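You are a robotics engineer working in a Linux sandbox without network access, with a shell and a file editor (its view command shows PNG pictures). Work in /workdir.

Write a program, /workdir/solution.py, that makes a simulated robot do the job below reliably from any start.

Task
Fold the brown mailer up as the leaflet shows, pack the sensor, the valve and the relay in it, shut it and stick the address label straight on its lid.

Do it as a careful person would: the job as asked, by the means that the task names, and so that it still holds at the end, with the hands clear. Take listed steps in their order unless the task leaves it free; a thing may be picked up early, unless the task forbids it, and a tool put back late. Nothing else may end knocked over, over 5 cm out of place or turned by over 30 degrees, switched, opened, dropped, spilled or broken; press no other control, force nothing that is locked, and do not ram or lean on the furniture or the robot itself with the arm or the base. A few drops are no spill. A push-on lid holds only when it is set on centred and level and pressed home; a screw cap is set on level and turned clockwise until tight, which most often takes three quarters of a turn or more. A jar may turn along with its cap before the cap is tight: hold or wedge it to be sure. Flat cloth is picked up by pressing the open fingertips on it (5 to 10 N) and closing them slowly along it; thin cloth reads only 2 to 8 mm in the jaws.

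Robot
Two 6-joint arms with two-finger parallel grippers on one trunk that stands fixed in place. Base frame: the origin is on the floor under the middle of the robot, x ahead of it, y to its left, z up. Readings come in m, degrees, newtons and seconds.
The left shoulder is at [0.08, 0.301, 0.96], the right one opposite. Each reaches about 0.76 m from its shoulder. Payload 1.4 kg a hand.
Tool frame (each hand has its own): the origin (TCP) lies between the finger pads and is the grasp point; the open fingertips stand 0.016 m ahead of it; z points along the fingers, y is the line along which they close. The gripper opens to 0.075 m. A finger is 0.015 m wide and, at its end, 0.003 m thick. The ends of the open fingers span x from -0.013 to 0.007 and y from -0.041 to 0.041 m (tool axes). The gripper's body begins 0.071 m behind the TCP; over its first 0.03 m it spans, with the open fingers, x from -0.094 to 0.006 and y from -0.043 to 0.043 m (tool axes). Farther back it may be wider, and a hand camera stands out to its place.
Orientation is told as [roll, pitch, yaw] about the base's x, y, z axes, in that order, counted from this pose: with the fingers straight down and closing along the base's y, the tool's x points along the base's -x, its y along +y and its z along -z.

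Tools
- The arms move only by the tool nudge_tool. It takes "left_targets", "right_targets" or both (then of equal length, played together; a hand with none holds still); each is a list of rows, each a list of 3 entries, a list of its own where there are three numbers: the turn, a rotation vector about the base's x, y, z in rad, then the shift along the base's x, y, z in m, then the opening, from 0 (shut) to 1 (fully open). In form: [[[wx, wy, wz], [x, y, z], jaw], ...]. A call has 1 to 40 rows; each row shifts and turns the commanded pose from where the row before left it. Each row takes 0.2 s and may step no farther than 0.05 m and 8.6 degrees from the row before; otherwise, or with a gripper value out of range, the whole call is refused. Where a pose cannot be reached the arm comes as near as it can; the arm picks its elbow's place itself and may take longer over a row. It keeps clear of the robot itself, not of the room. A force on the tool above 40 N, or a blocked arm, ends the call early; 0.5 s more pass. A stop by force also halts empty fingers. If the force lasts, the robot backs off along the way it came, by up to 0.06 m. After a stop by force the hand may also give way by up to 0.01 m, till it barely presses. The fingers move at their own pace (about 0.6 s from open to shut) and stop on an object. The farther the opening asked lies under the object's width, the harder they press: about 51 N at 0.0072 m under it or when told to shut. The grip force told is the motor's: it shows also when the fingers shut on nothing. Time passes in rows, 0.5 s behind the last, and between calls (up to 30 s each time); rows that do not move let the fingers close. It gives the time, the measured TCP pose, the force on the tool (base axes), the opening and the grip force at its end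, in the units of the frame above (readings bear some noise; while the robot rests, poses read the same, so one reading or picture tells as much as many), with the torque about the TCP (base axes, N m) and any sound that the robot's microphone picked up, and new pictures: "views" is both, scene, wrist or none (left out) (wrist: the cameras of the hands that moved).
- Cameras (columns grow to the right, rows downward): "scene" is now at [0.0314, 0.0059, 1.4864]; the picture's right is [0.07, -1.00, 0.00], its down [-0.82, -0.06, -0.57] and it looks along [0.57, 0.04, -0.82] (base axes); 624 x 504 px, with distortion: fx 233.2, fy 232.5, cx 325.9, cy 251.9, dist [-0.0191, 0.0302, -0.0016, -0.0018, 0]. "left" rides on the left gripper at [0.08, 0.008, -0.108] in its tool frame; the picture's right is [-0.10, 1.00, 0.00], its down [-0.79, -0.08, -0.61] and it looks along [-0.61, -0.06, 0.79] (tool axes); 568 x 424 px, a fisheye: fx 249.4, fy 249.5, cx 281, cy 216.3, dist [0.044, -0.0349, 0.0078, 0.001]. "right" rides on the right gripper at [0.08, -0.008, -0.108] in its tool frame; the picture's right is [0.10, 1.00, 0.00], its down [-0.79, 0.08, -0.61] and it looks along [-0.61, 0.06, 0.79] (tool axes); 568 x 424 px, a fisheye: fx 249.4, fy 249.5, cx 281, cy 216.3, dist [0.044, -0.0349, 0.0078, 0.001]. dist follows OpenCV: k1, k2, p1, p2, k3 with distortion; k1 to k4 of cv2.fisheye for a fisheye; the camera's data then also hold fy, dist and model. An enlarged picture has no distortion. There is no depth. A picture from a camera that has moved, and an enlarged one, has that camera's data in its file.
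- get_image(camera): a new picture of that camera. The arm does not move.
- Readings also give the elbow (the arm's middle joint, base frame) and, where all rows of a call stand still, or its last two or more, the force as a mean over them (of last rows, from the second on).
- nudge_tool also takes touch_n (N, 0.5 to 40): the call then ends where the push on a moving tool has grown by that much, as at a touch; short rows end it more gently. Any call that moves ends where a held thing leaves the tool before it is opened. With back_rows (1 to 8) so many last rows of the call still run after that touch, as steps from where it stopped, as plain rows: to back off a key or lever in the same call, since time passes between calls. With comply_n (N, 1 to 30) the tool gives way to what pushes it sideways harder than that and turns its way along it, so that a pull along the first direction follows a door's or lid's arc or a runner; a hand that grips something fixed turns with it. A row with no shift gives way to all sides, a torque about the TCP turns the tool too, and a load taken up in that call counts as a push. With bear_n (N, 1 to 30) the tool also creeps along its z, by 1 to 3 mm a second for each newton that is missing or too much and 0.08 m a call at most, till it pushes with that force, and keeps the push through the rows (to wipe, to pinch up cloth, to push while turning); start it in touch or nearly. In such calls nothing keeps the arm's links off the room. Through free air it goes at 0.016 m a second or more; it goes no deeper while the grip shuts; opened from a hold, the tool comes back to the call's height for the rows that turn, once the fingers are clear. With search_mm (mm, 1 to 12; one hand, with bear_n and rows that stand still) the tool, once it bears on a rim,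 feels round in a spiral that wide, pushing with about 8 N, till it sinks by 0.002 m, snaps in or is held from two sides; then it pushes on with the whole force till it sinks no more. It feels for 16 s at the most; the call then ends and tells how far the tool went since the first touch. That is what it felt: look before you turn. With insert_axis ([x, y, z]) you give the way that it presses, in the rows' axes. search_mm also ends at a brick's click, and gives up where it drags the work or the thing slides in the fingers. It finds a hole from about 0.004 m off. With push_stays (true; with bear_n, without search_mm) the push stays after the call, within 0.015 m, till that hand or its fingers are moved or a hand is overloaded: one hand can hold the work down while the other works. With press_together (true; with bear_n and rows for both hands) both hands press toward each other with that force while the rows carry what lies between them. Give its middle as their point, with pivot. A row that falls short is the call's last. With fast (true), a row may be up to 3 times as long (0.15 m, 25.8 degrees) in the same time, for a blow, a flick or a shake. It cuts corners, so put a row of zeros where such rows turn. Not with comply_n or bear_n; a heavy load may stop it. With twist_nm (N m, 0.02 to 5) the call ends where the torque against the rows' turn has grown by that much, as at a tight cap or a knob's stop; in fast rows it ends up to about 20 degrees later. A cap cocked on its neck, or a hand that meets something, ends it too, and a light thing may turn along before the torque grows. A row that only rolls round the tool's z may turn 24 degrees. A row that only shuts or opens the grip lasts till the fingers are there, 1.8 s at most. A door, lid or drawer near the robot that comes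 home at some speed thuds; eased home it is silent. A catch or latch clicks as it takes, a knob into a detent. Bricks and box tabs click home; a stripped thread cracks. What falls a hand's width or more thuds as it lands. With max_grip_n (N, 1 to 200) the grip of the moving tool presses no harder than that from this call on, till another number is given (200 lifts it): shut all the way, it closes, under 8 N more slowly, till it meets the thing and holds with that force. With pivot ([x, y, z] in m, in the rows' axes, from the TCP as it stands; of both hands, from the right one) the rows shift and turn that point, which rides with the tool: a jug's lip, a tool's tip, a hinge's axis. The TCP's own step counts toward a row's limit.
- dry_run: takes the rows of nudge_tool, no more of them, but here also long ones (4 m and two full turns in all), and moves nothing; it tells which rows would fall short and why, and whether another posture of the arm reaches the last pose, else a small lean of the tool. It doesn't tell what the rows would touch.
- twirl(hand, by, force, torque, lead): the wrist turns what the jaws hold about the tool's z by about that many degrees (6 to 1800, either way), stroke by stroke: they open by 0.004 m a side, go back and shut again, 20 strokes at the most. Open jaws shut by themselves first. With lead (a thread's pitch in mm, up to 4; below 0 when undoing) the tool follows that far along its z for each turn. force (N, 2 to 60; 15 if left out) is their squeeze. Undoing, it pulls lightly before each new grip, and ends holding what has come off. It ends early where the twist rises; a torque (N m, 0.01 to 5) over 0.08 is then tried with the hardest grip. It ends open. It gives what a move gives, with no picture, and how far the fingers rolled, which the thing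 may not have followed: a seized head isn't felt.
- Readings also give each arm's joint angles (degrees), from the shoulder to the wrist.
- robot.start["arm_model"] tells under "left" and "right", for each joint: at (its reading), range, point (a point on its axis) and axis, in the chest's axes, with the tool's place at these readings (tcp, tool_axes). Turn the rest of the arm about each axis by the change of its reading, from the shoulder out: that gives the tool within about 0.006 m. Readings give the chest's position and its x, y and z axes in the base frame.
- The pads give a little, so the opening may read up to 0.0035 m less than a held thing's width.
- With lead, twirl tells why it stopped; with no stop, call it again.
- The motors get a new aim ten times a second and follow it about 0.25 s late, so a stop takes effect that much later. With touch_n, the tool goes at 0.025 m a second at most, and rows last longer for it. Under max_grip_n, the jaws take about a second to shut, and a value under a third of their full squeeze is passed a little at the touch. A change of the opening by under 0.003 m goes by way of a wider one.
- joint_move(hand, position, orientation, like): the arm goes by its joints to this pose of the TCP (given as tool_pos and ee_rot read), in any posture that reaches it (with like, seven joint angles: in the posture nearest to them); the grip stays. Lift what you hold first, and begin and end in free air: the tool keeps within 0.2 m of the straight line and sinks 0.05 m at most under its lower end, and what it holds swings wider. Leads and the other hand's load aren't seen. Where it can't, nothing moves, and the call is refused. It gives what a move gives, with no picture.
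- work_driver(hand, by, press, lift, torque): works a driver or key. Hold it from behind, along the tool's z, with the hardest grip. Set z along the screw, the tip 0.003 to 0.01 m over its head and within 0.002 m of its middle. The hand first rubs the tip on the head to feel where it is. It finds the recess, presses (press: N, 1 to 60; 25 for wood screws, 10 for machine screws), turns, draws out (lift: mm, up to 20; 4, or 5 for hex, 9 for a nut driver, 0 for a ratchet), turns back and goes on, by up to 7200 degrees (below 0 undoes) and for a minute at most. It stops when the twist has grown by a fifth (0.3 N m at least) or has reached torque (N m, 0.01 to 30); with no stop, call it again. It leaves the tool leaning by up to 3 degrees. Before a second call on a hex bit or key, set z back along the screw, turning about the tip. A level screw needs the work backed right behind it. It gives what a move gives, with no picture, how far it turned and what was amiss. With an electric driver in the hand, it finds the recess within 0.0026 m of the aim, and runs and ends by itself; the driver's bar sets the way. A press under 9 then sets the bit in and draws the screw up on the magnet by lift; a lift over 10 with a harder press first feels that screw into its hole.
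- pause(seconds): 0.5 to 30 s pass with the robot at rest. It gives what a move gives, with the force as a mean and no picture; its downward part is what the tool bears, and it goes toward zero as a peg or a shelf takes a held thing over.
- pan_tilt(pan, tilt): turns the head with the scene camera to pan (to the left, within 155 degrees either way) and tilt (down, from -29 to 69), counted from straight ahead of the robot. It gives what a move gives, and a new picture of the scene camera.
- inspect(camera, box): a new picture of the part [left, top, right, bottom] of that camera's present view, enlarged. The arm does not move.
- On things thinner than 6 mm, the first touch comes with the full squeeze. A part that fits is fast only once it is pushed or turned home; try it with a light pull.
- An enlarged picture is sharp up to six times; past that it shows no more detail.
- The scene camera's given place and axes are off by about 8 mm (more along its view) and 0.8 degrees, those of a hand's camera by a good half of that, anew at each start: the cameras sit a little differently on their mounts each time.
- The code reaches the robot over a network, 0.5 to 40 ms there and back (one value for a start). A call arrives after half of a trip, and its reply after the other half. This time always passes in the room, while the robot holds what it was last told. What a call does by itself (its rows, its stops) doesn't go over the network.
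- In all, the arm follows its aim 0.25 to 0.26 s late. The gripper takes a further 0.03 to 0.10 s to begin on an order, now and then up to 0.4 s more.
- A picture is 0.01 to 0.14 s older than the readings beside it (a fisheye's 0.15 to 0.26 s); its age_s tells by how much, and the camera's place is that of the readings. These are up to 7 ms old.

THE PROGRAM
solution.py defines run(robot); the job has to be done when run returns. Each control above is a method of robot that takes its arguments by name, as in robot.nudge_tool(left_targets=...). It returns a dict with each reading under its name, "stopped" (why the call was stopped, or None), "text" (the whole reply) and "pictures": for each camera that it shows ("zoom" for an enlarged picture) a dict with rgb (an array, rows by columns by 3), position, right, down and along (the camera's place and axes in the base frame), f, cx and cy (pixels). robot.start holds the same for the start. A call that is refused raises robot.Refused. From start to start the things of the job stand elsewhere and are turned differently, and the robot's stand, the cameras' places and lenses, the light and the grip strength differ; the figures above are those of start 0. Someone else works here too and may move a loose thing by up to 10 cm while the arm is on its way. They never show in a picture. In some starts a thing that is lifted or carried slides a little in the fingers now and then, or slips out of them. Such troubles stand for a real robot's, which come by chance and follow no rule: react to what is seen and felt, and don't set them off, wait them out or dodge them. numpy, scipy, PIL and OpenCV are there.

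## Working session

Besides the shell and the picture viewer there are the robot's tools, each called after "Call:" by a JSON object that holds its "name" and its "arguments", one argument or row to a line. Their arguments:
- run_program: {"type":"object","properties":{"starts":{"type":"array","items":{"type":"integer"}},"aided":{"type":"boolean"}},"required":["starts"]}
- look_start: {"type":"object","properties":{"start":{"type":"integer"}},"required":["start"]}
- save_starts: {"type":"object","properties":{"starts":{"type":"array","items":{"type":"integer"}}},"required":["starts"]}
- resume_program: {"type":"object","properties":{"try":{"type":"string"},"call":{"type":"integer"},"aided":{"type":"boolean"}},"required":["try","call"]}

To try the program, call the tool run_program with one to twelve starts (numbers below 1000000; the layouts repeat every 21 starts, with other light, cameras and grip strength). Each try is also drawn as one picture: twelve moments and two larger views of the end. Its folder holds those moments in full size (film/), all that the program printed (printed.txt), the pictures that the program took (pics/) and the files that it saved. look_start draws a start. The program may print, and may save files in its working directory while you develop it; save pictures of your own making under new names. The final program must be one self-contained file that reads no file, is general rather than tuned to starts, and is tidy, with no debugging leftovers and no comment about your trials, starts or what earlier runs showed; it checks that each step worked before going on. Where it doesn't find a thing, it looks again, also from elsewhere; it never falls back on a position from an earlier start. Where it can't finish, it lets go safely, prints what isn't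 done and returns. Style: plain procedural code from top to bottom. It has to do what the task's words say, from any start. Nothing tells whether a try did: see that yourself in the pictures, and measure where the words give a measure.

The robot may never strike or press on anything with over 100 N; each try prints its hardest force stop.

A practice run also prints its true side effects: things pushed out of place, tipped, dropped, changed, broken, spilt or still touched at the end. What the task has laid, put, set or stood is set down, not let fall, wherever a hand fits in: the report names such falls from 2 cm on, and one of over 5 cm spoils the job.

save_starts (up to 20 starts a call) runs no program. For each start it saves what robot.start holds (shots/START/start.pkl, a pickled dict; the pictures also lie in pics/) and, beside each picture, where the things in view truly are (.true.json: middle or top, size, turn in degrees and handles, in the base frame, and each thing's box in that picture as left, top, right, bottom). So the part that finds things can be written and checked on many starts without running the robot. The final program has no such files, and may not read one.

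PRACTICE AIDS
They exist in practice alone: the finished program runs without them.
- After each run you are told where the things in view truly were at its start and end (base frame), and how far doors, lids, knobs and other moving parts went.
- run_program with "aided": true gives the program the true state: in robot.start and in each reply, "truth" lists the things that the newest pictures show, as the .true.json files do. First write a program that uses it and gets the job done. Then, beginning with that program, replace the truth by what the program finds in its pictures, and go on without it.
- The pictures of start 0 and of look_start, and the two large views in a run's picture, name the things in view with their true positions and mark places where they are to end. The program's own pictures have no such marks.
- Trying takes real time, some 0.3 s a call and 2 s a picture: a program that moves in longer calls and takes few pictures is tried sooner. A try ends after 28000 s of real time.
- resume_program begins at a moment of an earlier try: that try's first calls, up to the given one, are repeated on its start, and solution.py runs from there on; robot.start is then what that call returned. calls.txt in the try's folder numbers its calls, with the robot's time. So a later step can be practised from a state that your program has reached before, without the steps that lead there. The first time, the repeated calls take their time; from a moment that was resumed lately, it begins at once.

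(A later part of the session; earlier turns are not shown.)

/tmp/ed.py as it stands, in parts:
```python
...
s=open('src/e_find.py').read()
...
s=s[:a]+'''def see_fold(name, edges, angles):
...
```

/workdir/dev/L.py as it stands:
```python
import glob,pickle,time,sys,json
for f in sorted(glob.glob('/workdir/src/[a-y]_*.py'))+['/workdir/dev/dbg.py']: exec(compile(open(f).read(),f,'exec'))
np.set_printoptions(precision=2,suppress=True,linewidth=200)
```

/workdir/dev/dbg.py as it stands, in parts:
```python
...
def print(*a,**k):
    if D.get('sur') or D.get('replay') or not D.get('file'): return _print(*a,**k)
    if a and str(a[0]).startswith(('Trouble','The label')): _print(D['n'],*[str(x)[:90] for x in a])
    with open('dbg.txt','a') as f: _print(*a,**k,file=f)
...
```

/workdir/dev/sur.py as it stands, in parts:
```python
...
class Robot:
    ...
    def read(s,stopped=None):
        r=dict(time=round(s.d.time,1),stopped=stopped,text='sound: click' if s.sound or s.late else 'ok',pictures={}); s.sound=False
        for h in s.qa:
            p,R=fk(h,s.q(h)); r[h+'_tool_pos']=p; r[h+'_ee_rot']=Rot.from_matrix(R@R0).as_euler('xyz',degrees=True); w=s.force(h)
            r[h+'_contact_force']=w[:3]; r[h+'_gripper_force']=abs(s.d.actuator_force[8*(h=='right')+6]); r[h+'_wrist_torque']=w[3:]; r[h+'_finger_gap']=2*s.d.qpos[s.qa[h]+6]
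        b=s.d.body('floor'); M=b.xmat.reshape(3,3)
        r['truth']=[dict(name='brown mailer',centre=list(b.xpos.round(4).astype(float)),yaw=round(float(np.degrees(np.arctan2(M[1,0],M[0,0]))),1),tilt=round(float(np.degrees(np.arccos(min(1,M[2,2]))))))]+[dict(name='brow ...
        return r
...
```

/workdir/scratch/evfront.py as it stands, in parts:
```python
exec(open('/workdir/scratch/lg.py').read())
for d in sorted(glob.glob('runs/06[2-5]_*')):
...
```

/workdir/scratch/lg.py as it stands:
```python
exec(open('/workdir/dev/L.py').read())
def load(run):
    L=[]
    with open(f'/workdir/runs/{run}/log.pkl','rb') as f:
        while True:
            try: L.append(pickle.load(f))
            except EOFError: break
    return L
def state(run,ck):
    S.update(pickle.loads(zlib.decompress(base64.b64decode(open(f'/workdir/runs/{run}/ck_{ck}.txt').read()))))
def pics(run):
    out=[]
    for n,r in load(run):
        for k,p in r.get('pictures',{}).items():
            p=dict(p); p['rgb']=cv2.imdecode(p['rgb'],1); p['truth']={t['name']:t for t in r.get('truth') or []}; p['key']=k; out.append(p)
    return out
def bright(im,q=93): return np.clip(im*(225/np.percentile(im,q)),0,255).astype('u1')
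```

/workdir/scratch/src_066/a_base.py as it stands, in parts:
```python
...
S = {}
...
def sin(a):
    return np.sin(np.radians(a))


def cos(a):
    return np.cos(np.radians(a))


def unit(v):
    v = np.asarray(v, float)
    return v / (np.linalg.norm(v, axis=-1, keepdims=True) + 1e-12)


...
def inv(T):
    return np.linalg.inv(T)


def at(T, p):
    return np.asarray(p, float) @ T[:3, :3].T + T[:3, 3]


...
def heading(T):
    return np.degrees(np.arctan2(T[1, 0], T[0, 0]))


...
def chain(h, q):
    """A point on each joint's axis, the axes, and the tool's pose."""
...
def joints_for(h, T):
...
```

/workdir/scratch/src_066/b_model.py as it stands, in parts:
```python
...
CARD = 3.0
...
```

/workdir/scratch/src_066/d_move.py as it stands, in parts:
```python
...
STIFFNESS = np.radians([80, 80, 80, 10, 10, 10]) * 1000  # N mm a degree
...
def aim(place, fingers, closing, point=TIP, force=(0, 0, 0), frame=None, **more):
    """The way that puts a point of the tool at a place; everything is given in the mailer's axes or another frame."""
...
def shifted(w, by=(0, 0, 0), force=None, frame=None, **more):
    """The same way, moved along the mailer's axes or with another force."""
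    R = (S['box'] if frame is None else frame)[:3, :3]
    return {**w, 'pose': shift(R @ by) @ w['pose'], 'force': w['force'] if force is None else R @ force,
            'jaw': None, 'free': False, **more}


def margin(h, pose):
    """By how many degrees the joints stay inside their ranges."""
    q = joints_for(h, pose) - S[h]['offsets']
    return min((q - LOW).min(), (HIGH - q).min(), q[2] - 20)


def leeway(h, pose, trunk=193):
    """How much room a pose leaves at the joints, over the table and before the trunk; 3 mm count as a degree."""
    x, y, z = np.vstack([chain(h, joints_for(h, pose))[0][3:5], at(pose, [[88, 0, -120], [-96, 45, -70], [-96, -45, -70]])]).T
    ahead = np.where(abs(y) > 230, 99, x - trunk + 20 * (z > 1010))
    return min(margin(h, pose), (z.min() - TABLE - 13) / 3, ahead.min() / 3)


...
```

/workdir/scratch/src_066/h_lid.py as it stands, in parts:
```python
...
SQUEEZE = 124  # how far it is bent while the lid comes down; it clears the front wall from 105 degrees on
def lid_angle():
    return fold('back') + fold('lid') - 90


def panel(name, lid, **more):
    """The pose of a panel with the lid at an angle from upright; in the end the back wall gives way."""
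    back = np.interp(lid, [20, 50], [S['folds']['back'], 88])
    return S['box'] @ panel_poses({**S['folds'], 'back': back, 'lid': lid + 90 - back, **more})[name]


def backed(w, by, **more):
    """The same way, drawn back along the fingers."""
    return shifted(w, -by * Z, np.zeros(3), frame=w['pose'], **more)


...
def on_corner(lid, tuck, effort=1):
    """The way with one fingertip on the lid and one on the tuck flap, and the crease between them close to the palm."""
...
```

```bash
cd /workdir; for s in 0 1 2 4 7 9 11 13 15 17 19; do echo "== $s"; awk '/CHECKPOINT 18/{f=1} /swing/{if(f){print; exit}} f' runs/066_start$s/dbg.txt | grep -E "look|steer|tipped|swing| l at" | grep -v -E "pinch|turned" | python3 -c "
import sys,re
for l in sys.stdin:
    a,_,b=l.partition('|')
    print(re.sub(r'rot.*','',a.strip())[:100],' '.join(re.findall(r'(?:tuckflap|\blid|\bback|\bfront)=-?\d+',b)),*re.findall(r'box.*',b))
"; done
```

```text
== 0
[356] tipped l at [-57.3 -20.  120.2] miss [  0.7  -9.3 -13.3]  
[360] look  [ -5.2 -10.7   3.1] {'back': 89, 'lid': 27, 'tuck': 56} 0.83  box[  3. -10.   1.] y3 t0
[370] steer [-2.3 -4.5 -8.7] [-0.1  3.3  0.9] tuckflap=56 lid=40 front=91 box[ 7. -0.  1.] y0 t0
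[371] steer [-2.1 -5.7 -8.3] [1.3 7.6 3.4] tuckflap=61 lid=45 front=91 box[ 7. -0.  1.] y0 t0
[372] steer [-2.6 -5.4 -8. ] [ 2.6 12.3  6.4] tuckflap=73 lid=50 front=91 box[ 7. -0.  1.] y0 t0
[373] steer [-3.  -7.5 -9.1] [ 4.2 16.7  9.6] tuckflap=85 lid=56 front=91 box[ 7. -0.  1.] y0 t0
[374] steer [-2.2 -9.4 -9.5] [ 5.9 22.1 13.9] tuckflap=98 lid=62 front=91 box[ 7. -0.  1.] y0 t0
[375] steer [ -2.3  -8.7 -11.3] [ 5.9 22.1 13.9] tuckflap=89 lid=71 front=91 box[8. 2. 1.] y-1 t0
[376]  l at [ 26.8 -32.2  85.5] miss [  1.8 -10.3  -3.5]  
[377] swing tuckflap=69 lid=84 front=91 box[8. 3. 1.] y-1 t0
== 1
[322] tipped l at [-61.1 -17.  118.8] miss [ -3.1  -6.3 -14.7]  
[326] look  [ -8.8 -13.1  -1.3] {'back': 84, 'lid': 29, 'tuck': 56} 0.83  box[-12. -20.   1.] y-0 t0
[336] steer [ -0.8 -10.   -8. ] [ 2.2 -2.8  0.8] tuckflap=55 lid=37 front=91 box[-4. -7.  1.] y1 t0
[337] steer [-0.1 -4.9 -3.2] [2.7 3.8 4.6] tuckflap=66 lid=40 front=91 box[-4. -7.  1.] y1 t0
[338] steer [-1.5 -4.2 -4.2] [2.7 6.8 6.5] tuckflap=84 lid=44 front=91 box[-4. -7.  1.] y1 t0
[339] steer [-1.6 -7.  -5.1] [3.6 9.6 8.6] tuckflap=95 lid=50 front=91 box[-4. -7.  1.] y1 t0
[340] steer [ -1.1 -10.2  -8.2] [ 4.5 13.8 11.7] tuckflap=104 lid=59 front=91 box[-4. -7.  1.] y1 t0
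[341] steer [-1.6 -4.2 -9.3] [ 4.5 13.8 11.7] tuckflap=115 lid=63 front=91 box[-4. -7.  1.] y1 t0
[342]  l at [ 22.8 -21.   78.2] miss [ -2.2   0.9 -10.8]  
[343] swing tuckflap=114 lid=82 front=91 box[-4. -7.  1.] y1 t0
== 2
[376] tipped l at [-61.5 -21.3 118.2] miss [ -3.5 -10.6 -15.3]  
[380] look  [-3.6 -4.7  1.2] {'back': 90, 'lid': 27, 'tuck': 56} 0.83  box[ -5. -11.   1.] y1 t0
[390] steer [ 0.5 -5.9 -6.3] [5.4 0.8 3.3] tuckflap=59 lid=34 front=91 box[-1. -5.  1.] y0 t0
[391] steer [-1.2 -4.9 -4.1] [5.1 5.1 5.7] tuckflap=69 lid=38 front=91 box[-1. -5.  1.] y0 t0
[392] steer [-1.9 -4.8 -4.6] [5.8 8.3 7.8] tuckflap=85 lid=41 front=91 box[-1. -5.  1.] y0 t0
[393] steer [-2.9 -5.8 -7.1] [ 6.9 11.5 10.1] tuckflap=101 lid=47 front=91 box[-1. -5.  1.] y0 t0
[394] steer [-2.8 -7.2 -9.5] [ 8.6 15.7 13.4] tuckflap=115 lid=54 front=91 box[-1. -5.  1.] y0 t0
[395] steer [-2.7 -6.6 -9.7] [ 8.6 15.7 13.4] tuckflap=117 lid=58 front=91 box[-1. -5.  1.] y0 t0
[396]  l at [ 22.6 -22.   77.8] miss [ -2.4  -0.1 -11.3]  
[397] swing tuckflap=118 lid=80 front=91 box[-1. -5.  1.] y0 t0
== 4
[439] tipped l at [-59.8 -21.1 121.6] miss [ -1.8 -10.4 -11.8]  
[443] look  [ -9.8 -16.6   1.1] {'back': 84, 'lid': 30, 'tuck': 56} 0.83  box[ -9. -21.   1.] y1 t0
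[453] steer [-1.1 -6.3 -5.5] [2.7 2.1 2.2] tuckflap=53 lid=37 front=91 box[ 1. -4.  1.] y-0 t0
[454] steer [-3.5 -6.9 -5.7] [3.4 6.4 4.7] tuckflap=61 lid=42 front=91 box[ 1. -4.  1.] y-0 t0
[455] steer [-3.6 -5.  -5.9] [ 5.5 10.9  7.6] tuckflap=77 lid=47 front=91 box[ 1. -4.  1.] y-0 t0
[456] steer [-3.6 -6.8 -7.9] [ 7.6 14.5 10.2] tuckflap=89 lid=53 front=91 box[ 1. -4.  1.] y-0 t0
[457] steer [ -2.5  -8.9 -10.1] [ 9.8 19.3 14. ] tuckflap=104 lid=59 front=91 box[ 1. -4.  1.] y-0 t0
[458] steer [ -1.8  -9.1 -11. ] [ 9.8 19.3 14. ] tuckflap=108 lid=64 front=91 box[ 1. -4.  1.] y-0 t0
[459]  l at [ 24.7 -22.7  76.8] miss [ -0.3  -0.9 -12.3]  
[460] swing tuckflap=103 lid=85 front=91 box[ 1. -4.  1.] y-0 t0
== 7
[345] tipped l at [-57.8 -22.9 115.8] miss [  0.2 -12.2 -17.7]  
[349] look  [ -6.1 -10.5  -0. ] {'back': 89, 'lid': 28, 'tuck': 56} 0.84  box[ -8. -15.   1.] y-0 t0
[358] steer [ -1.4  -7.5 -10.6] [-0.8  2.7  1.2] tuckflap=57 lid=38 front=91 box[-1. -4.  1.] y-0 t0
[359] steer [-0.7 -5.3 -5.4] [0.  8.8 4.7] tuckflap=64 lid=41 front=91 box[-1. -4.  1.] y-0 t0
[360] steer [-2.2 -4.5 -6.6] [ 0.4 12.5  7.1] tuckflap=82 lid=46 front=91 box[-1. -4.  1.] y-0 t0
[361] steer [-2.4 -6.  -7.8] [ 1.7 16.2  9.7] tuckflap=97 lid=52 front=91 box[-1. -4.  1.] y-0 t0
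[362] steer [ -2.4  -7.2 -11.3] [ 3.2 20.7 13.3] tuckflap=105 lid=63 front=91 box[-1. -4.  1.] y-0 t0
[363] steer [ -2.9  -2.7 -11. ] [ 3.2 20.7 13.3] tuckflap=119 lid=63 front=91 box[-1. -3.  1.] y-0 t0
[364]  l at [ 22.  -19.8  76.5] miss [ -3.    2.  -12.6]  
[365] swing tuckflap=120 lid=84 front=91 back=84 box[-1. -3.  1.] y-0 t0
== 9
[381] tipped l at [-58.7 -19.6 118. ] miss [ -0.7  -8.8 -15.5]  
[385] look  [-10.6 -12.8  -1. ] {'back': 88, 'lid': 27, 'tuck': 56} 0.83  box[-16. -22.   1.] y-1 t0
[393] steer [-1.4 -6.3 -9. ] [0. 0. 0.] tuckflap=57 lid=37 front=91 box[-5. -9.  1.] y0 t0
[394] steer [-0.7 -5.3 -6.4] [0.8 5.2 3. ] tuckflap=65 lid=42 front=91 box[-5. -9.  1.] y0 t0
[395] steer [-1.9 -3.5 -5.8] [1.3 9.2 5.6] tuckflap=83 lid=45 front=91 box[-6. -9.  1.] y0 t0
[396] steer [-1.7 -5.4 -6.6] [ 2.4 12.2  7.7] tuckflap=96 lid=51 front=91 box[-6. -9.  1.] y0 t0
[397] steer [-1.5 -6.  -9.7] [ 3.4 16.1 10.8] tuckflap=104 lid=63 front=91 box[-6. -9.  1.] y0 t0
[398] steer [ -2.   -2.  -11.4] [ 3.4 16.1 10.8] tuckflap=118 lid=64 front=91 box[-6. -8.  1.] y0 t0
[399]  l at [ 22.8 -19.3  78.2] miss [ -2.2   2.6 -10.8]  
[400] swing tuckflap=117 lid=82 front=91 box[-6. -8.  1.] y0 t0
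== 11
[370] tipped l at [-60.8 -18.  119. ] miss [ -2.8  -7.3 -14.5]  
[374] look  [ -7.9 -10.4   0.1] {'back': 89, 'lid': 27, 'tuck': 56} 0.84  box[-8. -7.  1.] y1 t0
[385] steer [-1.8 -6.7 -7.8] [ 0.7 -3.   0.9] tuckflap=59 lid=36 front=90 box[0. 3. 1.] y1 t0
[386] steer [-2.7 -8.  -6.9] [1.8 2.  3.8] tuckflap=65 lid=42 front=90 box[0. 3. 1.] y1 t0
[387] steer [-3.6 -6.5 -7.5] [3.4 7.3 7.2] tuckflap=82 lid=46 front=90 box[0. 3. 1.] y1 t0
[388] steer [-4.4 -6.8 -9.7] [ 5.6 12.  10.5] tuckflap=98 lid=52 front=90 box[0. 3. 1.] y1 t0
[389] steer [ -3.7  -8.2 -11.5] [ 8.2 17.3 14.8] tuckflap=110 lid=60 front=90 box[0. 3. 1.] y1 t0
[390] steer [ -3.1  -4.6 -11. ] [ 8.2 17.3 14.8] tuckflap=114 lid=65 front=90 box[0. 3. 1.] y1 t0
[391]  l at [ 21.4 -22.2  74.3] miss [ -3.6  -0.3 -14.8]  
[392] swing tuckflap=113 lid=86 front=90 back=84 box[0. 3. 1.] y-0 t0
== 13
[390] tipped l at [-63.1 -19.1 116.3] miss [ -5.1  -8.4 -17.2]  
[394] look  [-6.1 -9.4  1. ] {'back': 87, 'lid': 28, 'tuck': 56} 0.83 tuckflap=52 box[ -6. -15.   1.] y1 t0
[405] steer [ -2.9  -7.8 -10.5] [3.3 0.8 1. ] tuckflap=55 lid=38 front=91 box[-1. -5.  1.] y-0 t0
[406] steer [-2.3 -6.4 -8.9] [5.  7.  4.6] tuckflap=66 lid=43 front=91 box[-1. -5.  1.] y1 t0
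[407] steer [-3.1 -5.2 -7.6] [ 6.4 12.2  7.9] tuckflap=82 lid=46 front=91 box[-1. -5.  1.] y1 t0
[408] steer [ -3.6  -7.8 -11.4] [ 8.3 16.4 10.9] tuckflap=96 lid=53 front=91 box[-1. -5.  1.] y-0 t0
[409] steer [ -2.8  -9.  -12.5] [10.4 22.6 15.9] tuckflap=109 lid=60 front=91 box[-1. -5.  1.] y-0 t0
[410] steer [ -2.   -5.6 -13. ] [10.4 22.6 15.9] tuckflap=112 lid=66 front=91 box[-1. -5.  1.] y-0 t0
[411]  l at [ 22.9 -23.   72.3] miss [ -2.1  -1.1 -16.8]  
[412] swing tuckflap=110 lid=87 front=91 back=84 box[-1. -5.  1.] y-0 t0
== 15
[386] tipped l at [-61.8 -19.3 118.6] miss [ -3.8  -8.5 -14.9]  
[390] look  [ -7.7 -10.7   1.8] {'back': 88, 'lid': 27, 'tuck': 56} 0.84  box[-8. -8.  1.] y2 t0
[400] steer [-2.8 -7.7 -8.6] [3.4 3.  1.2] tuckflap=59 lid=37 front=90 box[-0.  3.  1.] y0 t0
[401] steer [-2.8 -7.9 -8.6] [5.1 8.7 4.5] tuckflap=68 lid=42 front=90 box[-0.  3.  1.] y0 t0
[402] steer [-3.2 -5.3 -9.5] [ 6.8 14.4  8.2] tuckflap=88 lid=46 front=90 box[-0.  3.  1.] y0 t0
[403] steer [ -4.3  -7.6 -13.3] [ 8.7 19.2 11.6] tuckflap=100 lid=53 front=90 box[-0.  3.  1.] y0 t0
[404] steer [ -3.1  -3.  -14.7] [11.3 25.9 16.9] tuckflap=115 lid=63 front=90 box[-0.  3.  1.] y0 t0
[405] steer [ -2.8   2.4 -14.3] [11.3 25.9 16.9] tuckflap=127 lid=63 front=90 box[-0.  3.  1.] y0 t0
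[406]  l at [ 22.1 -13.7  74.9] miss [ -2.9   8.2 -14.2]  
[407] swing tuckflap=127 lid=82 front=90 back=84 box[-0.  3.  1.] y0 t0
== 17
[374] tipped l at [-65.1 -16.8 117.9] miss [ -7.1  -6.1 -15.6]  
[378] look  [-10.6 -13.8  -0.7] {'back': 87, 'lid': 28, 'tuck': 56} 0.87  box[-11. -11.   1.] y-1 t0
[387] steer [-4.9 -6.9 -8.6] [ 2.   2.2 -0. ] tuckflap=56 lid=38 front=90 box[-0.  2.  1.] y-0 t0
[388] steer [-3.4 -7.  -8.9] [4.9 7.5 3.1] tuckflap=64 lid=44 front=90 box[-1.  2.  1.] y-0 t0
[389] steer [-3.7 -6.1 -8.8] [ 7.  12.9  6.6] tuckflap=78 lid=49 front=90 box[-1.  2.  1.] y-0 t0
[390] steer [ -4.1  -8.2 -12.4] [ 9.2 17.8 10.1] tuckflap=92 lid=56 front=90 box[-1.  2.  1.] y-0 t0
[391] steer [ -2.6 -10.  -14.4] [11.7 24.5 15.3] tuckflap=108 lid=62 front=90 box[-1.  2.  1.] y-0 t0
[392] steer [ -2.7  -6.1 -14.2] [11.7 24.5 15.3] tuckflap=107 lid=71 front=90 box[-1.  2.  1.] y-0 t0
[393]  l at [ 23.5 -23.1  71.8] miss [ -1.5  -1.2 -17.2]  
[394] swing tuckflap=103 lid=89 front=90 box[-1.  3.  1.] y-0 t0
== 19
[366] tipped l at [-64.  -17.5 119.3] miss [ -6.   -6.8 -14.2]  
[370] look  [ -8.1 -11.1  -0.8] {'back': 88, 'lid': 27, 'tuck': 56} 0.86  box[ -9. -11.   1.] y-1 t0
[380] steer [-3.2 -7.2 -8.6] [ 3.8 -0.   2.4] tuckflap=56 lid=37 front=90 box[-1. -0.  1.] y0 t0
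[381] steer [-2.4 -6.5 -8.1] [5.8 5.4 5.5] tuckflap=67 lid=41 front=90 box[-1. -0.  1.] y0 t0
[382] steer [-2.8 -4.9 -6.7] [ 7.2 10.4  8.7] tuckflap=82 lid=45 front=90 box[-1. -0.  1.] y0 t0
[383] steer [ -3.9  -6.6 -10.1] [ 8.9 14.2 11.5] tuckflap=96 lid=52 front=90 box[-1. -0.  1.] y0 t0
[384] steer [ -2.8  -9.1 -10.7] [11.2 19.6 15.7] tuckflap=108 lid=57 front=90 box[-1. -0.  1.] y0 t0
[385] steer [-1.5  8.5 -5.2] [11.2 19.6 15.7] tuckflap=128 lid=53 front=90 box[-1. -0.  1.] y0 t0
[386]  l at [23.1 -7.8 85.6] miss [-1.9 14.1 -3.4]  
[387] swing tuckflap=131 lid=71 front=90 box[-1. -0.  1.] y0 t0
```

```bash
cd /workdir; cat > /tmp/t.py <<'E'
import glob,re
for d in sorted(glob.glob('runs/06[4-6]_*')):
    try: t=open(d+'/dbg.txt').read()
    except: continue
    if 'CHECKPOINT 19' not in t: continue
    t=t[t.index('CHECKPOINT 19'):]
    st=re.findall(r'steer \[(.*?)\] \[(.*?)\] \|(.*)',t)[:6]
    sw=re.search(r' l at \[(.*?)\] miss \[(.*?)\].*gap ([\d.]+).*\n.*swing(.*)',t)
    ll=re.search(r'look left \[(.*?)\] \[(.*?)\] ([\d.]+) \|(.*)',t)
    if not (sw and ll and len(st)==6): continue
    g=lambda k,s:(re.search(k+r'=(-?\d+)',s) or [0,'?'])[1]
    box=lambda s:(re.search(r'box\[(.*?)\]',s) or [0,'?'])[1]
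    print(d[5:].ljust(12),'T',[g('tuckflap',s[2]) for s in st[3:]],g('tuckflap',sw[4]),'L',g(r'\blid',st[5][2]),'miss',st[5][0],'| box',box(st[5][2]),'| look',ll[1],'|',ll[2][:16],'| box',box(ll[4]))
E
python3 /tmp/t.py
```

```text
064_start0   T ['91', '103', '112'] 112 L 71 miss  -1.7  -9.5 -11.6 | box  9. -0.  1. | look -1.  -0.6  0.5 |  1.  -1.5 -6.1 - | box  6. -3.  1.
064_start12  T ['93', '106', '114'] 113 L 71 miss  -1.  -10.3 -11.4 | box  1. -2.  1. | look -3.2  3.9  0.  | -0.2 -0.2 -1.  - | box -0. -2.  1.
064_start13  T ['99', '108', '139'] 150 L 51 miss  0.3  9.5 -1.4 | box -1. -5.  1. | look  1.   9.3 -3.4 | -0.6  0.1  1.8 - | box 1. 4. 1.
064_start14  T ['97', '111', '134'] 138 L 57 miss -0.5  3.3 -3.9 | box -1.  2.  1. | look -1.9  4.8 -2.5 | -0.3 -0.1  0.4 - | box -1.  6.  1.
064_start2   T ['102', '109', '125'] 137 L 62 miss -1.2 -8.4 -9.2 | box -1. -6.  1. | look  1.4  3.  -3.1 | -0.2  0.1  1.2 - | box 0. 1. 1.
064_start3   T ['98', '110', '128'] 137 L 62 miss -1.5 -2.4 -9.1 | box 0. 2. 1. | look  0.2  4.2 -2.9 | -0.3  0.   0.9 - | box 2. 7. 1.
064_start5   T ['105', '113', '135'] 137 L 52 miss -0.2  5.3 -5.  | box -0. -0.  1. | look -0.5  3.5 -2.6 | -0.2 -0.   1.  - | box 1. 5. 1.
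064_start7   T ['96', '105', '133'] 137 L 48 miss -0.5  8.8  0.3 | box -1. -3.  1. | look  0.3  3.7 -1.7 | -5.8  0.5  5.4 - | box 1. 2. 1.
065_start10  T ['92', '106', '111'] 100 L 64 miss  -2.3  -7.1 -13.4 | box -1.  7.  1. | look -4.   1.6  1.1 | -0.1 -0.2  1.3 - | box -3.  3.  1.
065_start13  T ['97', '108', '126'] 129 L 57 miss  -2.7   0.3 -11.3 | box -2. -5.  1. | look -3.3 -0.1 -0.2 | -0.  -0.2  1.5 - | box -2. -5.  1.
065_start15  T ['106', '120', '124'] 127 L 53 miss -1.7  0.5 -6.8 | box -1.  3.  1. | look -0.2  0.4 -0.9 | -0.  -0.   0.9 - | box -0.  5.  1.
065_start16  T ['95', '110', '113'] 111 L 68 miss  -3.9  -4.4 -13.1 | box  4. -2.  1. | look -2.7 -1.5  1.1 |  0.1 -0.2 -0.4 - | box  2. -5.  1.
065_start18  T ['88', '101', '114'] 103 L 61 miss -1.7 -4.  -8.9 | box  4. -2.  1. | look -2.2  3.1  0.  | -0.2 -0.1 -0.1 - | box  4. -2.  1.
065_start3   T ['96', '109', '114'] 112 L 66 miss  -3.5  -4.7 -12.7 | box 0. 1. 1. | look -2.  -1.9  0.3 |  0.1 -0.1  0.4 - | box 0. 0. 1.
065_start6   T ['101', '109', '120'] 120 L 60 miss -3.3 -1.5 -9.6 | box -5.  5.  1. | look -0.5 -0.2  0.1 |  0.  -0.   0.9 - | box -5.  5.  1.
065_start8   T ['106', '116', '132'] 132 L 49 miss -1.2 12.4 -6.  | box -4.  0.  1. | look -0.6  3.3 -1.9 | -0.2 -0.   0.9 - | box -3.  4.  1.
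066_start0   T ['85', '98', '89'] 69 L 71 miss  -2.3  -8.7 -11.3 | box 8. 2. 1. | look  0.2  2.9 -1.  | -4.6 -0.1 -7.3 - | box 8. 3. 1.
066_start1   T ['95', '104', '115'] 114 L 63 miss -1.6 -4.2 -9.3 | box -4. -7.  1. | look -3.9 -1.4 -0.1 |  0.1 -0.2  2.2 - | box -4. -7.  1.
066_start11  T ['98', '110', '114'] 113 L 65 miss  -3.1  -4.6 -11.  | box 0. 3. 1. | look -2.6  0.4  0.4 | -0.  -0.2 -0.5 - | box 0. 3. 1.
066_start13  T ['96', '109', '112'] 110 L 66 miss  -2.   -5.6 -13.  | box -1. -5.  1. | look -2.2 -0.7  0.2 |  0.  -0.1  0.6 - | box -1. -5.  1.
066_start15  T ['100', '115', '127'] 127 L 63 miss  -2.8   2.4 -14.3 | box -0.  3.  1. | look -1.7 -0.4  0.  |  0.  -0.1 -0.3 - | box -0.  3.  1.
066_start17  T ['92', '108', '107'] 103 L 71 miss  -2.7  -6.1 -14.2 | box -1.  2.  1. | look -4.2  2.2  0.8 | -0.1 -0.3  0.2 - | box -2.  1.  1.
066_start19  T ['96', '108', '128'] 131 L 53 miss -1.5  8.5 -5.2 | box -1. -0.  1. | look -2.4  1.5 -0.5 | -0.1 -0.2  0.4 - | box -1.  2.  1.
066_start2   T ['101', '115', '117'] 118 L 58 miss -2.7 -6.6 -9.7 | box -1. -5.  1. | look -0.1  0.5 -0.4 | -0.8 -0.2 -6.8 - | box -1. -5.  1.
066_start4   T ['89', '104', '108'] 103 L 64 miss  -1.8  -9.1 -11.  | box  1. -4.  1. | look -3.7  3.2 -0.4 | -0.2 -0.2 -1.2   | box  0. -5.  1.
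066_start7   T ['97', '105', '119'] 120 L 63 miss  -2.9  -2.7 -11.  | box -1. -3.  1. | look -1.5  2.2  0.  | -0.1 -0.1  1.9 - | box -1. -3.  1.
066_start9   T ['96', '104', '118'] 117 L 64 miss  -2.   -2.  -11.4 | box -6. -8.  1. | look -3.5  1.1 -0.  | -0.1 -0.2  1.  - | box -6. -8.  1.
```

```bash
cd /workdir; cat > /tmp/t.py <<'E'
exec(open('/workdir/scratch/lg.py').read())
for s in (0,1,2,4,19,15):
    run='066_start%d'%s; state(run,'19'); t=open('runs/'+run+'/dbg.txt').read(); t=t[t.index('CHECKPOINT 19'):]
    st=re.findall(r'steer \[(.*?)\] \[(.*?)\] \|(.*)',t)[:6]
    lid,tuck=lid_angle()+2,S['folds']['tuck']+8; print(run,round(lid),round(tuck))
    R=S['box'][:3,:3]
    for k,(m,tr,tu) in zip(np.linspace(0,1,6),st):
        m,tr=(np.array(x.split(),float) for x in (m,tr))
        now=max(lid,30+14*k); T=np.interp(k,[0,.8,1],[tuck,SQUEEZE-4,SQUEEZE]); w=on_corner(now,T)
        q=joints_for('left',w['pose']); p,ax,P=chain('left',q); J=np.cross(ax,at(P,w['point'])-p)@R
        C=J.T@(J*np.radians(1)/STIFFNESS[:,None])
        F=R.T@w['force']+np.linalg.solve(C,tr-m)
        front=at(inv(S['box'])@w['pose'],[6,-w['jaw']/2,16])+m
        r=front[1:]-[64,66]; u=unit(r)
        print('  plan %3.0f %3.0f true T=%s L=%s'%(now,T,re.search(r'tuckflap=(\d+)',tu)[1],re.search(r'\blid=(\d+)',tu)[1]),'r %.0f phi %.0f'%(np.linalg.norm(r),np.degrees(np.arctan2(-r[0],r[1]))),'ff',(R.T@w['force'])[1:],'F',F,'rad %.1f tan %.1f'%(F[1:]@u,F[1:]@[-u[1],u[0]]), q.round() if s==0 else '')
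    print(C)
E
python3 /tmp/t.py
```

```text
066_start0 28 64
  plan  30  64 true T=56 L=40 r 139 phi 49 ff [-1.42 -1.6 ] F [-0.63 -0.31  0.47] rad 0.5 tan -0.2 [ 25.  32.  99.  21.  29. -27.]
  plan  33  78 true T=61 L=45 r 133 phi 55 ff [-0.24 -2.49] F [-0.61  1.36 -0.23] rad -1.2 tan -0.6 [ 27.  27. 108.  11.  34. -29.]
  plan  36  92 true T=73 L=50 r 125 phi 60 ff [ 0.85 -3.39] F [-0.14  2.8  -1.28] rad -3.1 tan -0.3 [ 29.  23. 116.   1.  39. -32.]
  plan  38 106 true T=85 L=56 r 118 phi 65 ff [ 1.77 -4.22] F [ 0.81  4.58 -2.63] rad -5.3 tan 0.4 [ 31.  20. 123.  -9.  45. -36.]
  plan  41 120 true T=98 L=62 r 110 phi 69 ff [ 2.05 -4.56] F [ 2.34  6.43 -4.22] rad -7.5 tan 1.6 [ 33.  18. 129. -19.  50. -40.]
  plan  44 124 true T=89 L=71 r 107 phi 72 ff [ 2.1  -4.44] F [ 2.37  6.48 -4.07] rad -7.4 tan 1.9 [ 34.  18. 133. -25.  53. -42.]
[[ 3.65 -0.41  3.51]
 [-0.41  6.96  3.25]
 [ 3.51  3.25  6.95]]
066_start1 26 64
  plan  30  64 true T=55 L=37 r 141 phi 50 ff [-1.42 -1.6 ] F [ 0.26 -0.25 -0.07] rad 0.1 tan 0.2 
  plan  33  78 true T=66 L=40 r 133 phi 52 ff [-0.24 -2.49] F [ 0.25  0.93 -1.29] rad -1.5 tan 0.4 
  plan  36  92 true T=84 L=44 r 124 phi 57 ff [ 0.85 -3.4 ] F [ 0.4   2.11 -1.97] rad -2.8 tan 0.5 
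  plan  38 106 true T=95 L=50 r 118 phi 63 ff [ 1.77 -4.22] F [ 0.94  3.76 -3.11] rad -4.8 tan 1.0 
  plan  41 120 true T=104 L=59 r 110 phi 68 ff [ 2.05 -4.56] F [ 1.11  4.98 -3.36] rad -5.9 tan 1.2 
  plan  44 124 true T=115 L=63 r 102 phi 70 ff [ 2.1  -4.44] F [-0.14  3.47 -1.96] rad -3.9 tan 0.6 
[[ 3.7  -0.76  3.07]
 [-0.76  7.09  3.29]
 [ 3.07  3.29  6.8 ]]
066_start2 29 64
  plan  30  64 true T=59 L=34 r 142 phi 49 ff [-1.42 -1.6 ] F [ 0.88 -0.23 -0.05] rad 0.1 tan 0.2 
  plan  33  78 true T=69 L=38 r 136 phi 54 ff [-0.24 -2.48] F [ 1.51  1.27 -1.36] rad -1.8 tan 0.3 
  plan  36  92 true T=85 L=41 r 127 phi 58 ff [ 0.85 -3.39] F [ 1.89  2.63 -2.33] rad -3.5 tan 0.6 
  plan  38 106 true T=101 L=47 r 118 phi 64 ff [ 1.77 -4.22] F [ 2.48  4.04 -3.16] rad -5.0 tan 1.0 
  plan  41 120 true T=115 L=54 r 109 phi 68 ff [ 2.05 -4.56] F [ 3.35  5.3  -3.88] rad -6.4 tan 1.6 
  plan  44 124 true T=117 L=58 r 106 phi 71 ff [ 2.1  -4.44] F [ 3.78  5.6  -4.28] rad -6.7 tan 2.2 
[[ 3.59 -0.78  2.84]
 [-0.78  7.06  3.23]
 [ 2.84  3.23  6.39]]
066_start4 26 64
  plan  30  64 true T=53 L=37 r 140 phi 48 ff [-1.42 -1.6 ] F [ 0.68 -0.2  -0.51] rad -0.2 tan 0.5 
  plan  33  78 true T=61 L=42 r 134 phi 54 ff [-0.24 -2.49] F [ 1.75  1.54 -1.72] rad -2.3 tan 0.5 
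  plan  36  92 true T=77 L=47 r 124 phi 58 ff [ 0.85 -3.4 ] F [ 2.47  2.94 -2.94] rad -4.0 tan 1.0 
  plan  38 106 true T=89 L=53 r 116 phi 64 ff [ 1.77 -4.22] F [ 3.5   4.8  -4.36] rad -6.2 tan 1.8 
  plan  41 120 true T=104 L=59 r 108 phi 69 ff [ 2.05 -4.56] F [ 4.7   6.63 -5.5 ] rad -8.2 tan 2.7 
  plan  44 124 true T=108 L=64 r 107 phi 72 ff [ 2.1  -4.44] F [ 4.97  7.1  -5.75] rad -8.5 tan 3.2 
[[ 3.82 -0.49  3.74]
 [-0.49  7.01  3.23]
 [ 3.74  3.23  7.45]]
066_start19 27 64
  plan  30  64 true T=56 L=37 r 140 phi 50 ff [-1.42 -1.6 ] F [ 1.72 -0.28 -0.23] rad 0.1 tan 0.4 
  plan  33  78 true T=67 L=41 r 134 phi 55 ff [-0.24 -2.49] F [ 1.74  1.32 -1.  ] rad -1.7 tan 0.1 
  plan  36  92 true T=82 L=45 r 125 phi 59 ff [ 0.85 -3.4 ] F [ 2.47  2.82 -2.45] rad -3.7 tan 0.6 
  plan  38 106 true T=96 L=52 r 116 phi 65 ff [ 1.77 -4.22] F [ 3.23  4.48 -3.39] rad -5.5 tan 1.2 
  plan  41 120 true T=108 L=57 r 109 phi 69 ff [ 2.05 -4.56] F [ 5.07  6.68 -5.24] rad -8.1 tan 2.5 
  plan  44 124 true T=128 L=53 r 93 phi 65 ff [ 2.1  -4.44] F [ 2.67  3.44 -3.44] rad -4.6 tan 1.7 
[[ 3.79 -0.63  3.46]
 [-0.63  7.08  3.29]
 [ 3.46  3.29  7.26]]
066_start15 28 64
  plan  30  64 true T=59 L=37 r 141 phi 50 ff [-1.42 -1.6 ] F [ 1.61  0.22 -0.45] rad -0.5 tan 0.2 
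  plan  33  78 true T=68 L=42 r 135 phi 56 ff [-0.24 -2.49] F [ 1.85  2.   -1.29] rad -2.4 tan -0.1 
  plan  36  92 true T=88 L=46 r 125 phi 60 ff [ 0.85 -3.39] F [ 2.1   3.28 -2.06] rad -3.9 tan 0.2 
  plan  38 106 true T=100 L=53 r 116 phi 67 ff [ 1.77 -4.22] F [ 2.94  5.12 -3.03] rad -5.9 tan 0.8 
  plan  41 120 true T=115 L=63 r 103 phi 70 ff [ 2.05 -4.56] F [ 2.87  5.58 -2.99] rad -6.3 tan 0.9 
  plan  44 124 true T=127 L=63 r 95 phi 72 ff [ 2.1  -4.44] F [ 2.1   4.62 -2.34] rad -5.1 tan 0.8 
[[ 3.79 -0.56  3.58]
 [-0.56  7.05  3.27]
 [ 3.58  3.27  7.32]]
```

```bash
cd /workdir; cat > /tmp/t.py <<'E'
exec(open('/workdir/scratch/lg.py').read())
for s in (0,2,4):
    state('066_start%d'%s,'19'); print(S['box'][:2,3],heading(S['box']))
    for lid,tuck in ((-8,24),(25,56),(46,44),(50,50),(56,56)):
        for sl in (40,55,70):
            w=aim([-38, 274, CARD / 2], [sin(sl), -cos(sl), 0], -Z, frame=panel('tuck', lid, tuck=tuck), jaw=0)
            a=shifted(w,[-80,-10,45]); b=shifted(w,[-30,-6,42]); c=backed(w,50)
            print(lid,tuck,sl,joints_for('left',w['pose']).round(),[round(leeway('left',v['pose'])) for v in (w,a,b,c)],[round(margin('left',v['pose'])) for v in (w,a,b,c)])
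E
python3 /tmp/t.py; awk '/CHECKPOINT 18/{f=1} /CHECKPOINT 19/{exit} f' runs/066_start13/dbg.txt | cut -c1-250
```

```text
[389.64   6.82] -86.0772297419555
-8 24 40 [ 27.  16.  97.  33.  63. -57.] [58, 33, 33, 33] [58, 43, 47, 49]
-8 24 55 [ 20.  13. 107.  18.  47. -57.] [43, 33, 33, 33] [43, 36, 41, 40]
-8 24 70 [ 15.  14. 116.  -1.  31. -52.] [27, 19, 24, 22] [27, 19, 24, 22]
25 56 40 [ 54.  23. 164. -90. 108. -82.] [-14, -5, -18, -26] [-4, -4, 5, -10]
25 56 55 [ 42.  26. 167. -98.  81. -83.] [-13, -5, 2, -24] [-13, -5, 2, -24]
25 56 70 [  29.   30.  165. -101.   53.  -84.] [-16, 0, 2, -23] [-16, 0, 2, -23]
46 44 40 [  63.   52.  163. -125.  116.  -90.] [-40, -61, -35, -58] [-40, -61, -35, -58]
46 44 55 [  50.   57.  167. -133.   89.  -90.] [-48, -73, -44, -75] [-48, -73, -44, -75]
46 44 70 [  35.   56.  167. -133.   59.  -90.] [-47, -53, -41, -68] [-47, -53, -41, -68]
50 50 40 [  63.   70.  155. -144.  116. -100.] [-58, -87, -63, -76] [-58, -87, -63, -76]
50 50 55 [  51.   72.  160. -148.   89.  -98.] [-63, -92, -68, -85] [-63, -92, -68, -85]
50 50 70 [  36.   70.  161. -145.   59.  -97.] [-59, -77, -61, -78] [-59, -77, -61, -78]
56 56 40 [  62.   86.  142. -156.  113. -112.] [-71, -95, -78, -84] [-71, -95, -78, -84]
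56 56 55 [  50.   86.  149. -157.   87. -108.] [-72, -97, -80, -88] [-72, -97, -80, -88]
56 56 70 [  36.   82.  153. -153.   59. -106.] [-68, -89, -74, -83] [-68, -89, -74, -83]
[413.24  19.57] -91.33870669559312
-8 24 40 [ 23.  22.  87.  40.  59. -65.] [45, 29, 33, 33] [45, 29, 34, 36]
-8 24 55 [ 17.  21.  96.  29.  42. -67.] [39, 33, 33, 33] [39, 33, 37, 36]
-8 24 70 [ 12.  23. 103.  15.  25. -64.] [23, 17, 20, 19] [23, 17, 20, 19]
25 56 40 [ 43.  24. 164. -90.  91. -84.] [-7, 2, -10, -19] [1, 2, 8, -6]
25 56 55 [ 30.  26. 164. -94.  64. -85.] [-3, 5, 9, -10] [-3, 5, 9, -10]
25 56 70 [ 20.  29. 159. -94.  38. -85.] [-2, 13, 13, -5] [-2, 13, 13, -5]
46 44 40 [  49.   54.  164. -128.   98.  -90.] [-37, -48, -31, -61] [-37, -48, -31, -61]
46 44 55 [  35.   55.  166. -131.   69.  -90.] [-40, -40, -32, -62] [-40, -40, -32, -62]
46 44 70 [  23.   52.  162. -124.   41.  -90.] [-33, -25, -23, -44] [-33, -25, -23, -44]
50 50 40 [  50.   72.  157. -146.   98.  -98.] [-55, -76, -58, -75] [-55, -76, -58, -75]
50 50 55 [  36.   71.  159. -146.   69.  -96.] [-55, -68, -56, -75] [-55, -68, -56, -75]
50 50 70 [  23.   65.  157. -138.   41.  -96.] [-47, -53, -44, -60] [-47, -53, -44, -60]
56 56 40 [  49.   87.  144. -157.   95. -106.] [-66, -86, -73, -80] [-66, -86, -73, -80]
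56 56 55 [  35.   85.  148. -156.   68. -103.] [-65, -82, -71, -80] [-65, -82, -71, -80]
56 56 70 [  23.   78.  149. -149.   41. -102.] [-57, -73, -60, -71] [-57, -73, -60, -71]
[391.14 -24.21] -86.67653459351814
-8 24 40 [ 30.  20.  91.  33.  65. -54.] [59, 33, 50, 51] [59, 47, 50, 51]
-8 24 55 [ 24.  17. 103.  17.  49. -54.] [46, 33, 43, 42] [46, 39, 43, 42]
-8 24 70 [ 19.  18. 113.  -5.  34. -48.] [30, 22, 27, 25] [30, 22, 27, 25]
25 56 40 [ 57.  25. 157. -85. 110. -82.] [-11, -19, -15, -23] [-2, -1, 8, -6]
25 56 55 [ 46.  27. 161. -93.  84. -83.] [-9, -4, -10, -18] [-9, -4, 4, -18]
25 56 70 [ 35.  30. 160. -97.  58. -83.] [-13, 0, -2, -21] [-13, 0, 1, -21]
46 44 40 [  65.   49.  157. -117.  118.  -90.] [-33, -44, -28, -47] [-33, -44, -28, -47]
46 44 55 [  54.   52.  162. -124.   92.  -90.] [-41, -54, -35, -62] [-41, -54, -35, -62]
46 44 70 [  41.   52.  162. -125.   64.  -90.] [-41, -46, -34, -59] [-41, -46, -34, -59]
50 50 40 [  66.   66.  150. -135.  118. -101.] [-52, -73, -54, -67] [-52, -73, -54, -67]
50 50 55 [  55.   67.  156. -139.   93.  -98.] [-56, -79, -58, -75] [-56, -79, -58, -75]
50 50 70 [  42.   65.  158. -137.   65.  -98.] [-53, -70, -54, -71] [-53, -70, -54, -71]
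56 56 40 [  65.   82.  138. -149.  115. -112.] [-65, -87, -71, -78] [-65, -87, -71, -78]
56 56 55 [  54.   81.  146. -150.   91. -108.] [-66, -90, -73, -82] [-66, -90, -73, -82]
56 56 70 [  42.   77.  150. -146.   64. -107.] [-62, -82, -67, -78] [-62, -82, -67, -78]
CHECKPOINT 18 call 374 t 695.4
   done: the right wing
[384] pinch l at [-37.7  75.2 210.8] miss [ 0.3 -3.3 -2.5] rot [-1.3 -0.   0.7] F [-0.1 -1.8 -0.7] gap 2.1 grip 58
[385] turned -26 l at [-41.9  88.5 173. ] miss [-3.9  6.9  3.5] rot [-0.5  0.1  2.1] F [ 1.1 -2.7  2.6] gap 2.1 grip 58
[386] turned | Rwalltop=88 tuckflap=115 Rfrontear=90 Llidwing=89 Router=90 Rinner=91 lid=-20 Rbackear=91 Rlidwing=92 front=91 box[-1. -4.  1.] y-0 t0
[390] tipped l at [-63.1 -19.1 116.3] miss [ -5.1  -8.4 -17.2] rot [-2.9  2.  -1.5] F [-1.5  1.7  2.7] gap 0.1 grip 44
[394] look  [-6.1 -9.4  1. ] {'back': 87, 'lid': 28, 'tuck': 56} 0.83 | Rlidwing=92 Rwalltop=88 Rfrontear=90 Router=90 Rinner=91 Rbackear=90 tuckflap=52 Llidwing=89 Lwalltop=88 Lfrontear=90 box[ -6. -15.   1.] y1 t0
```

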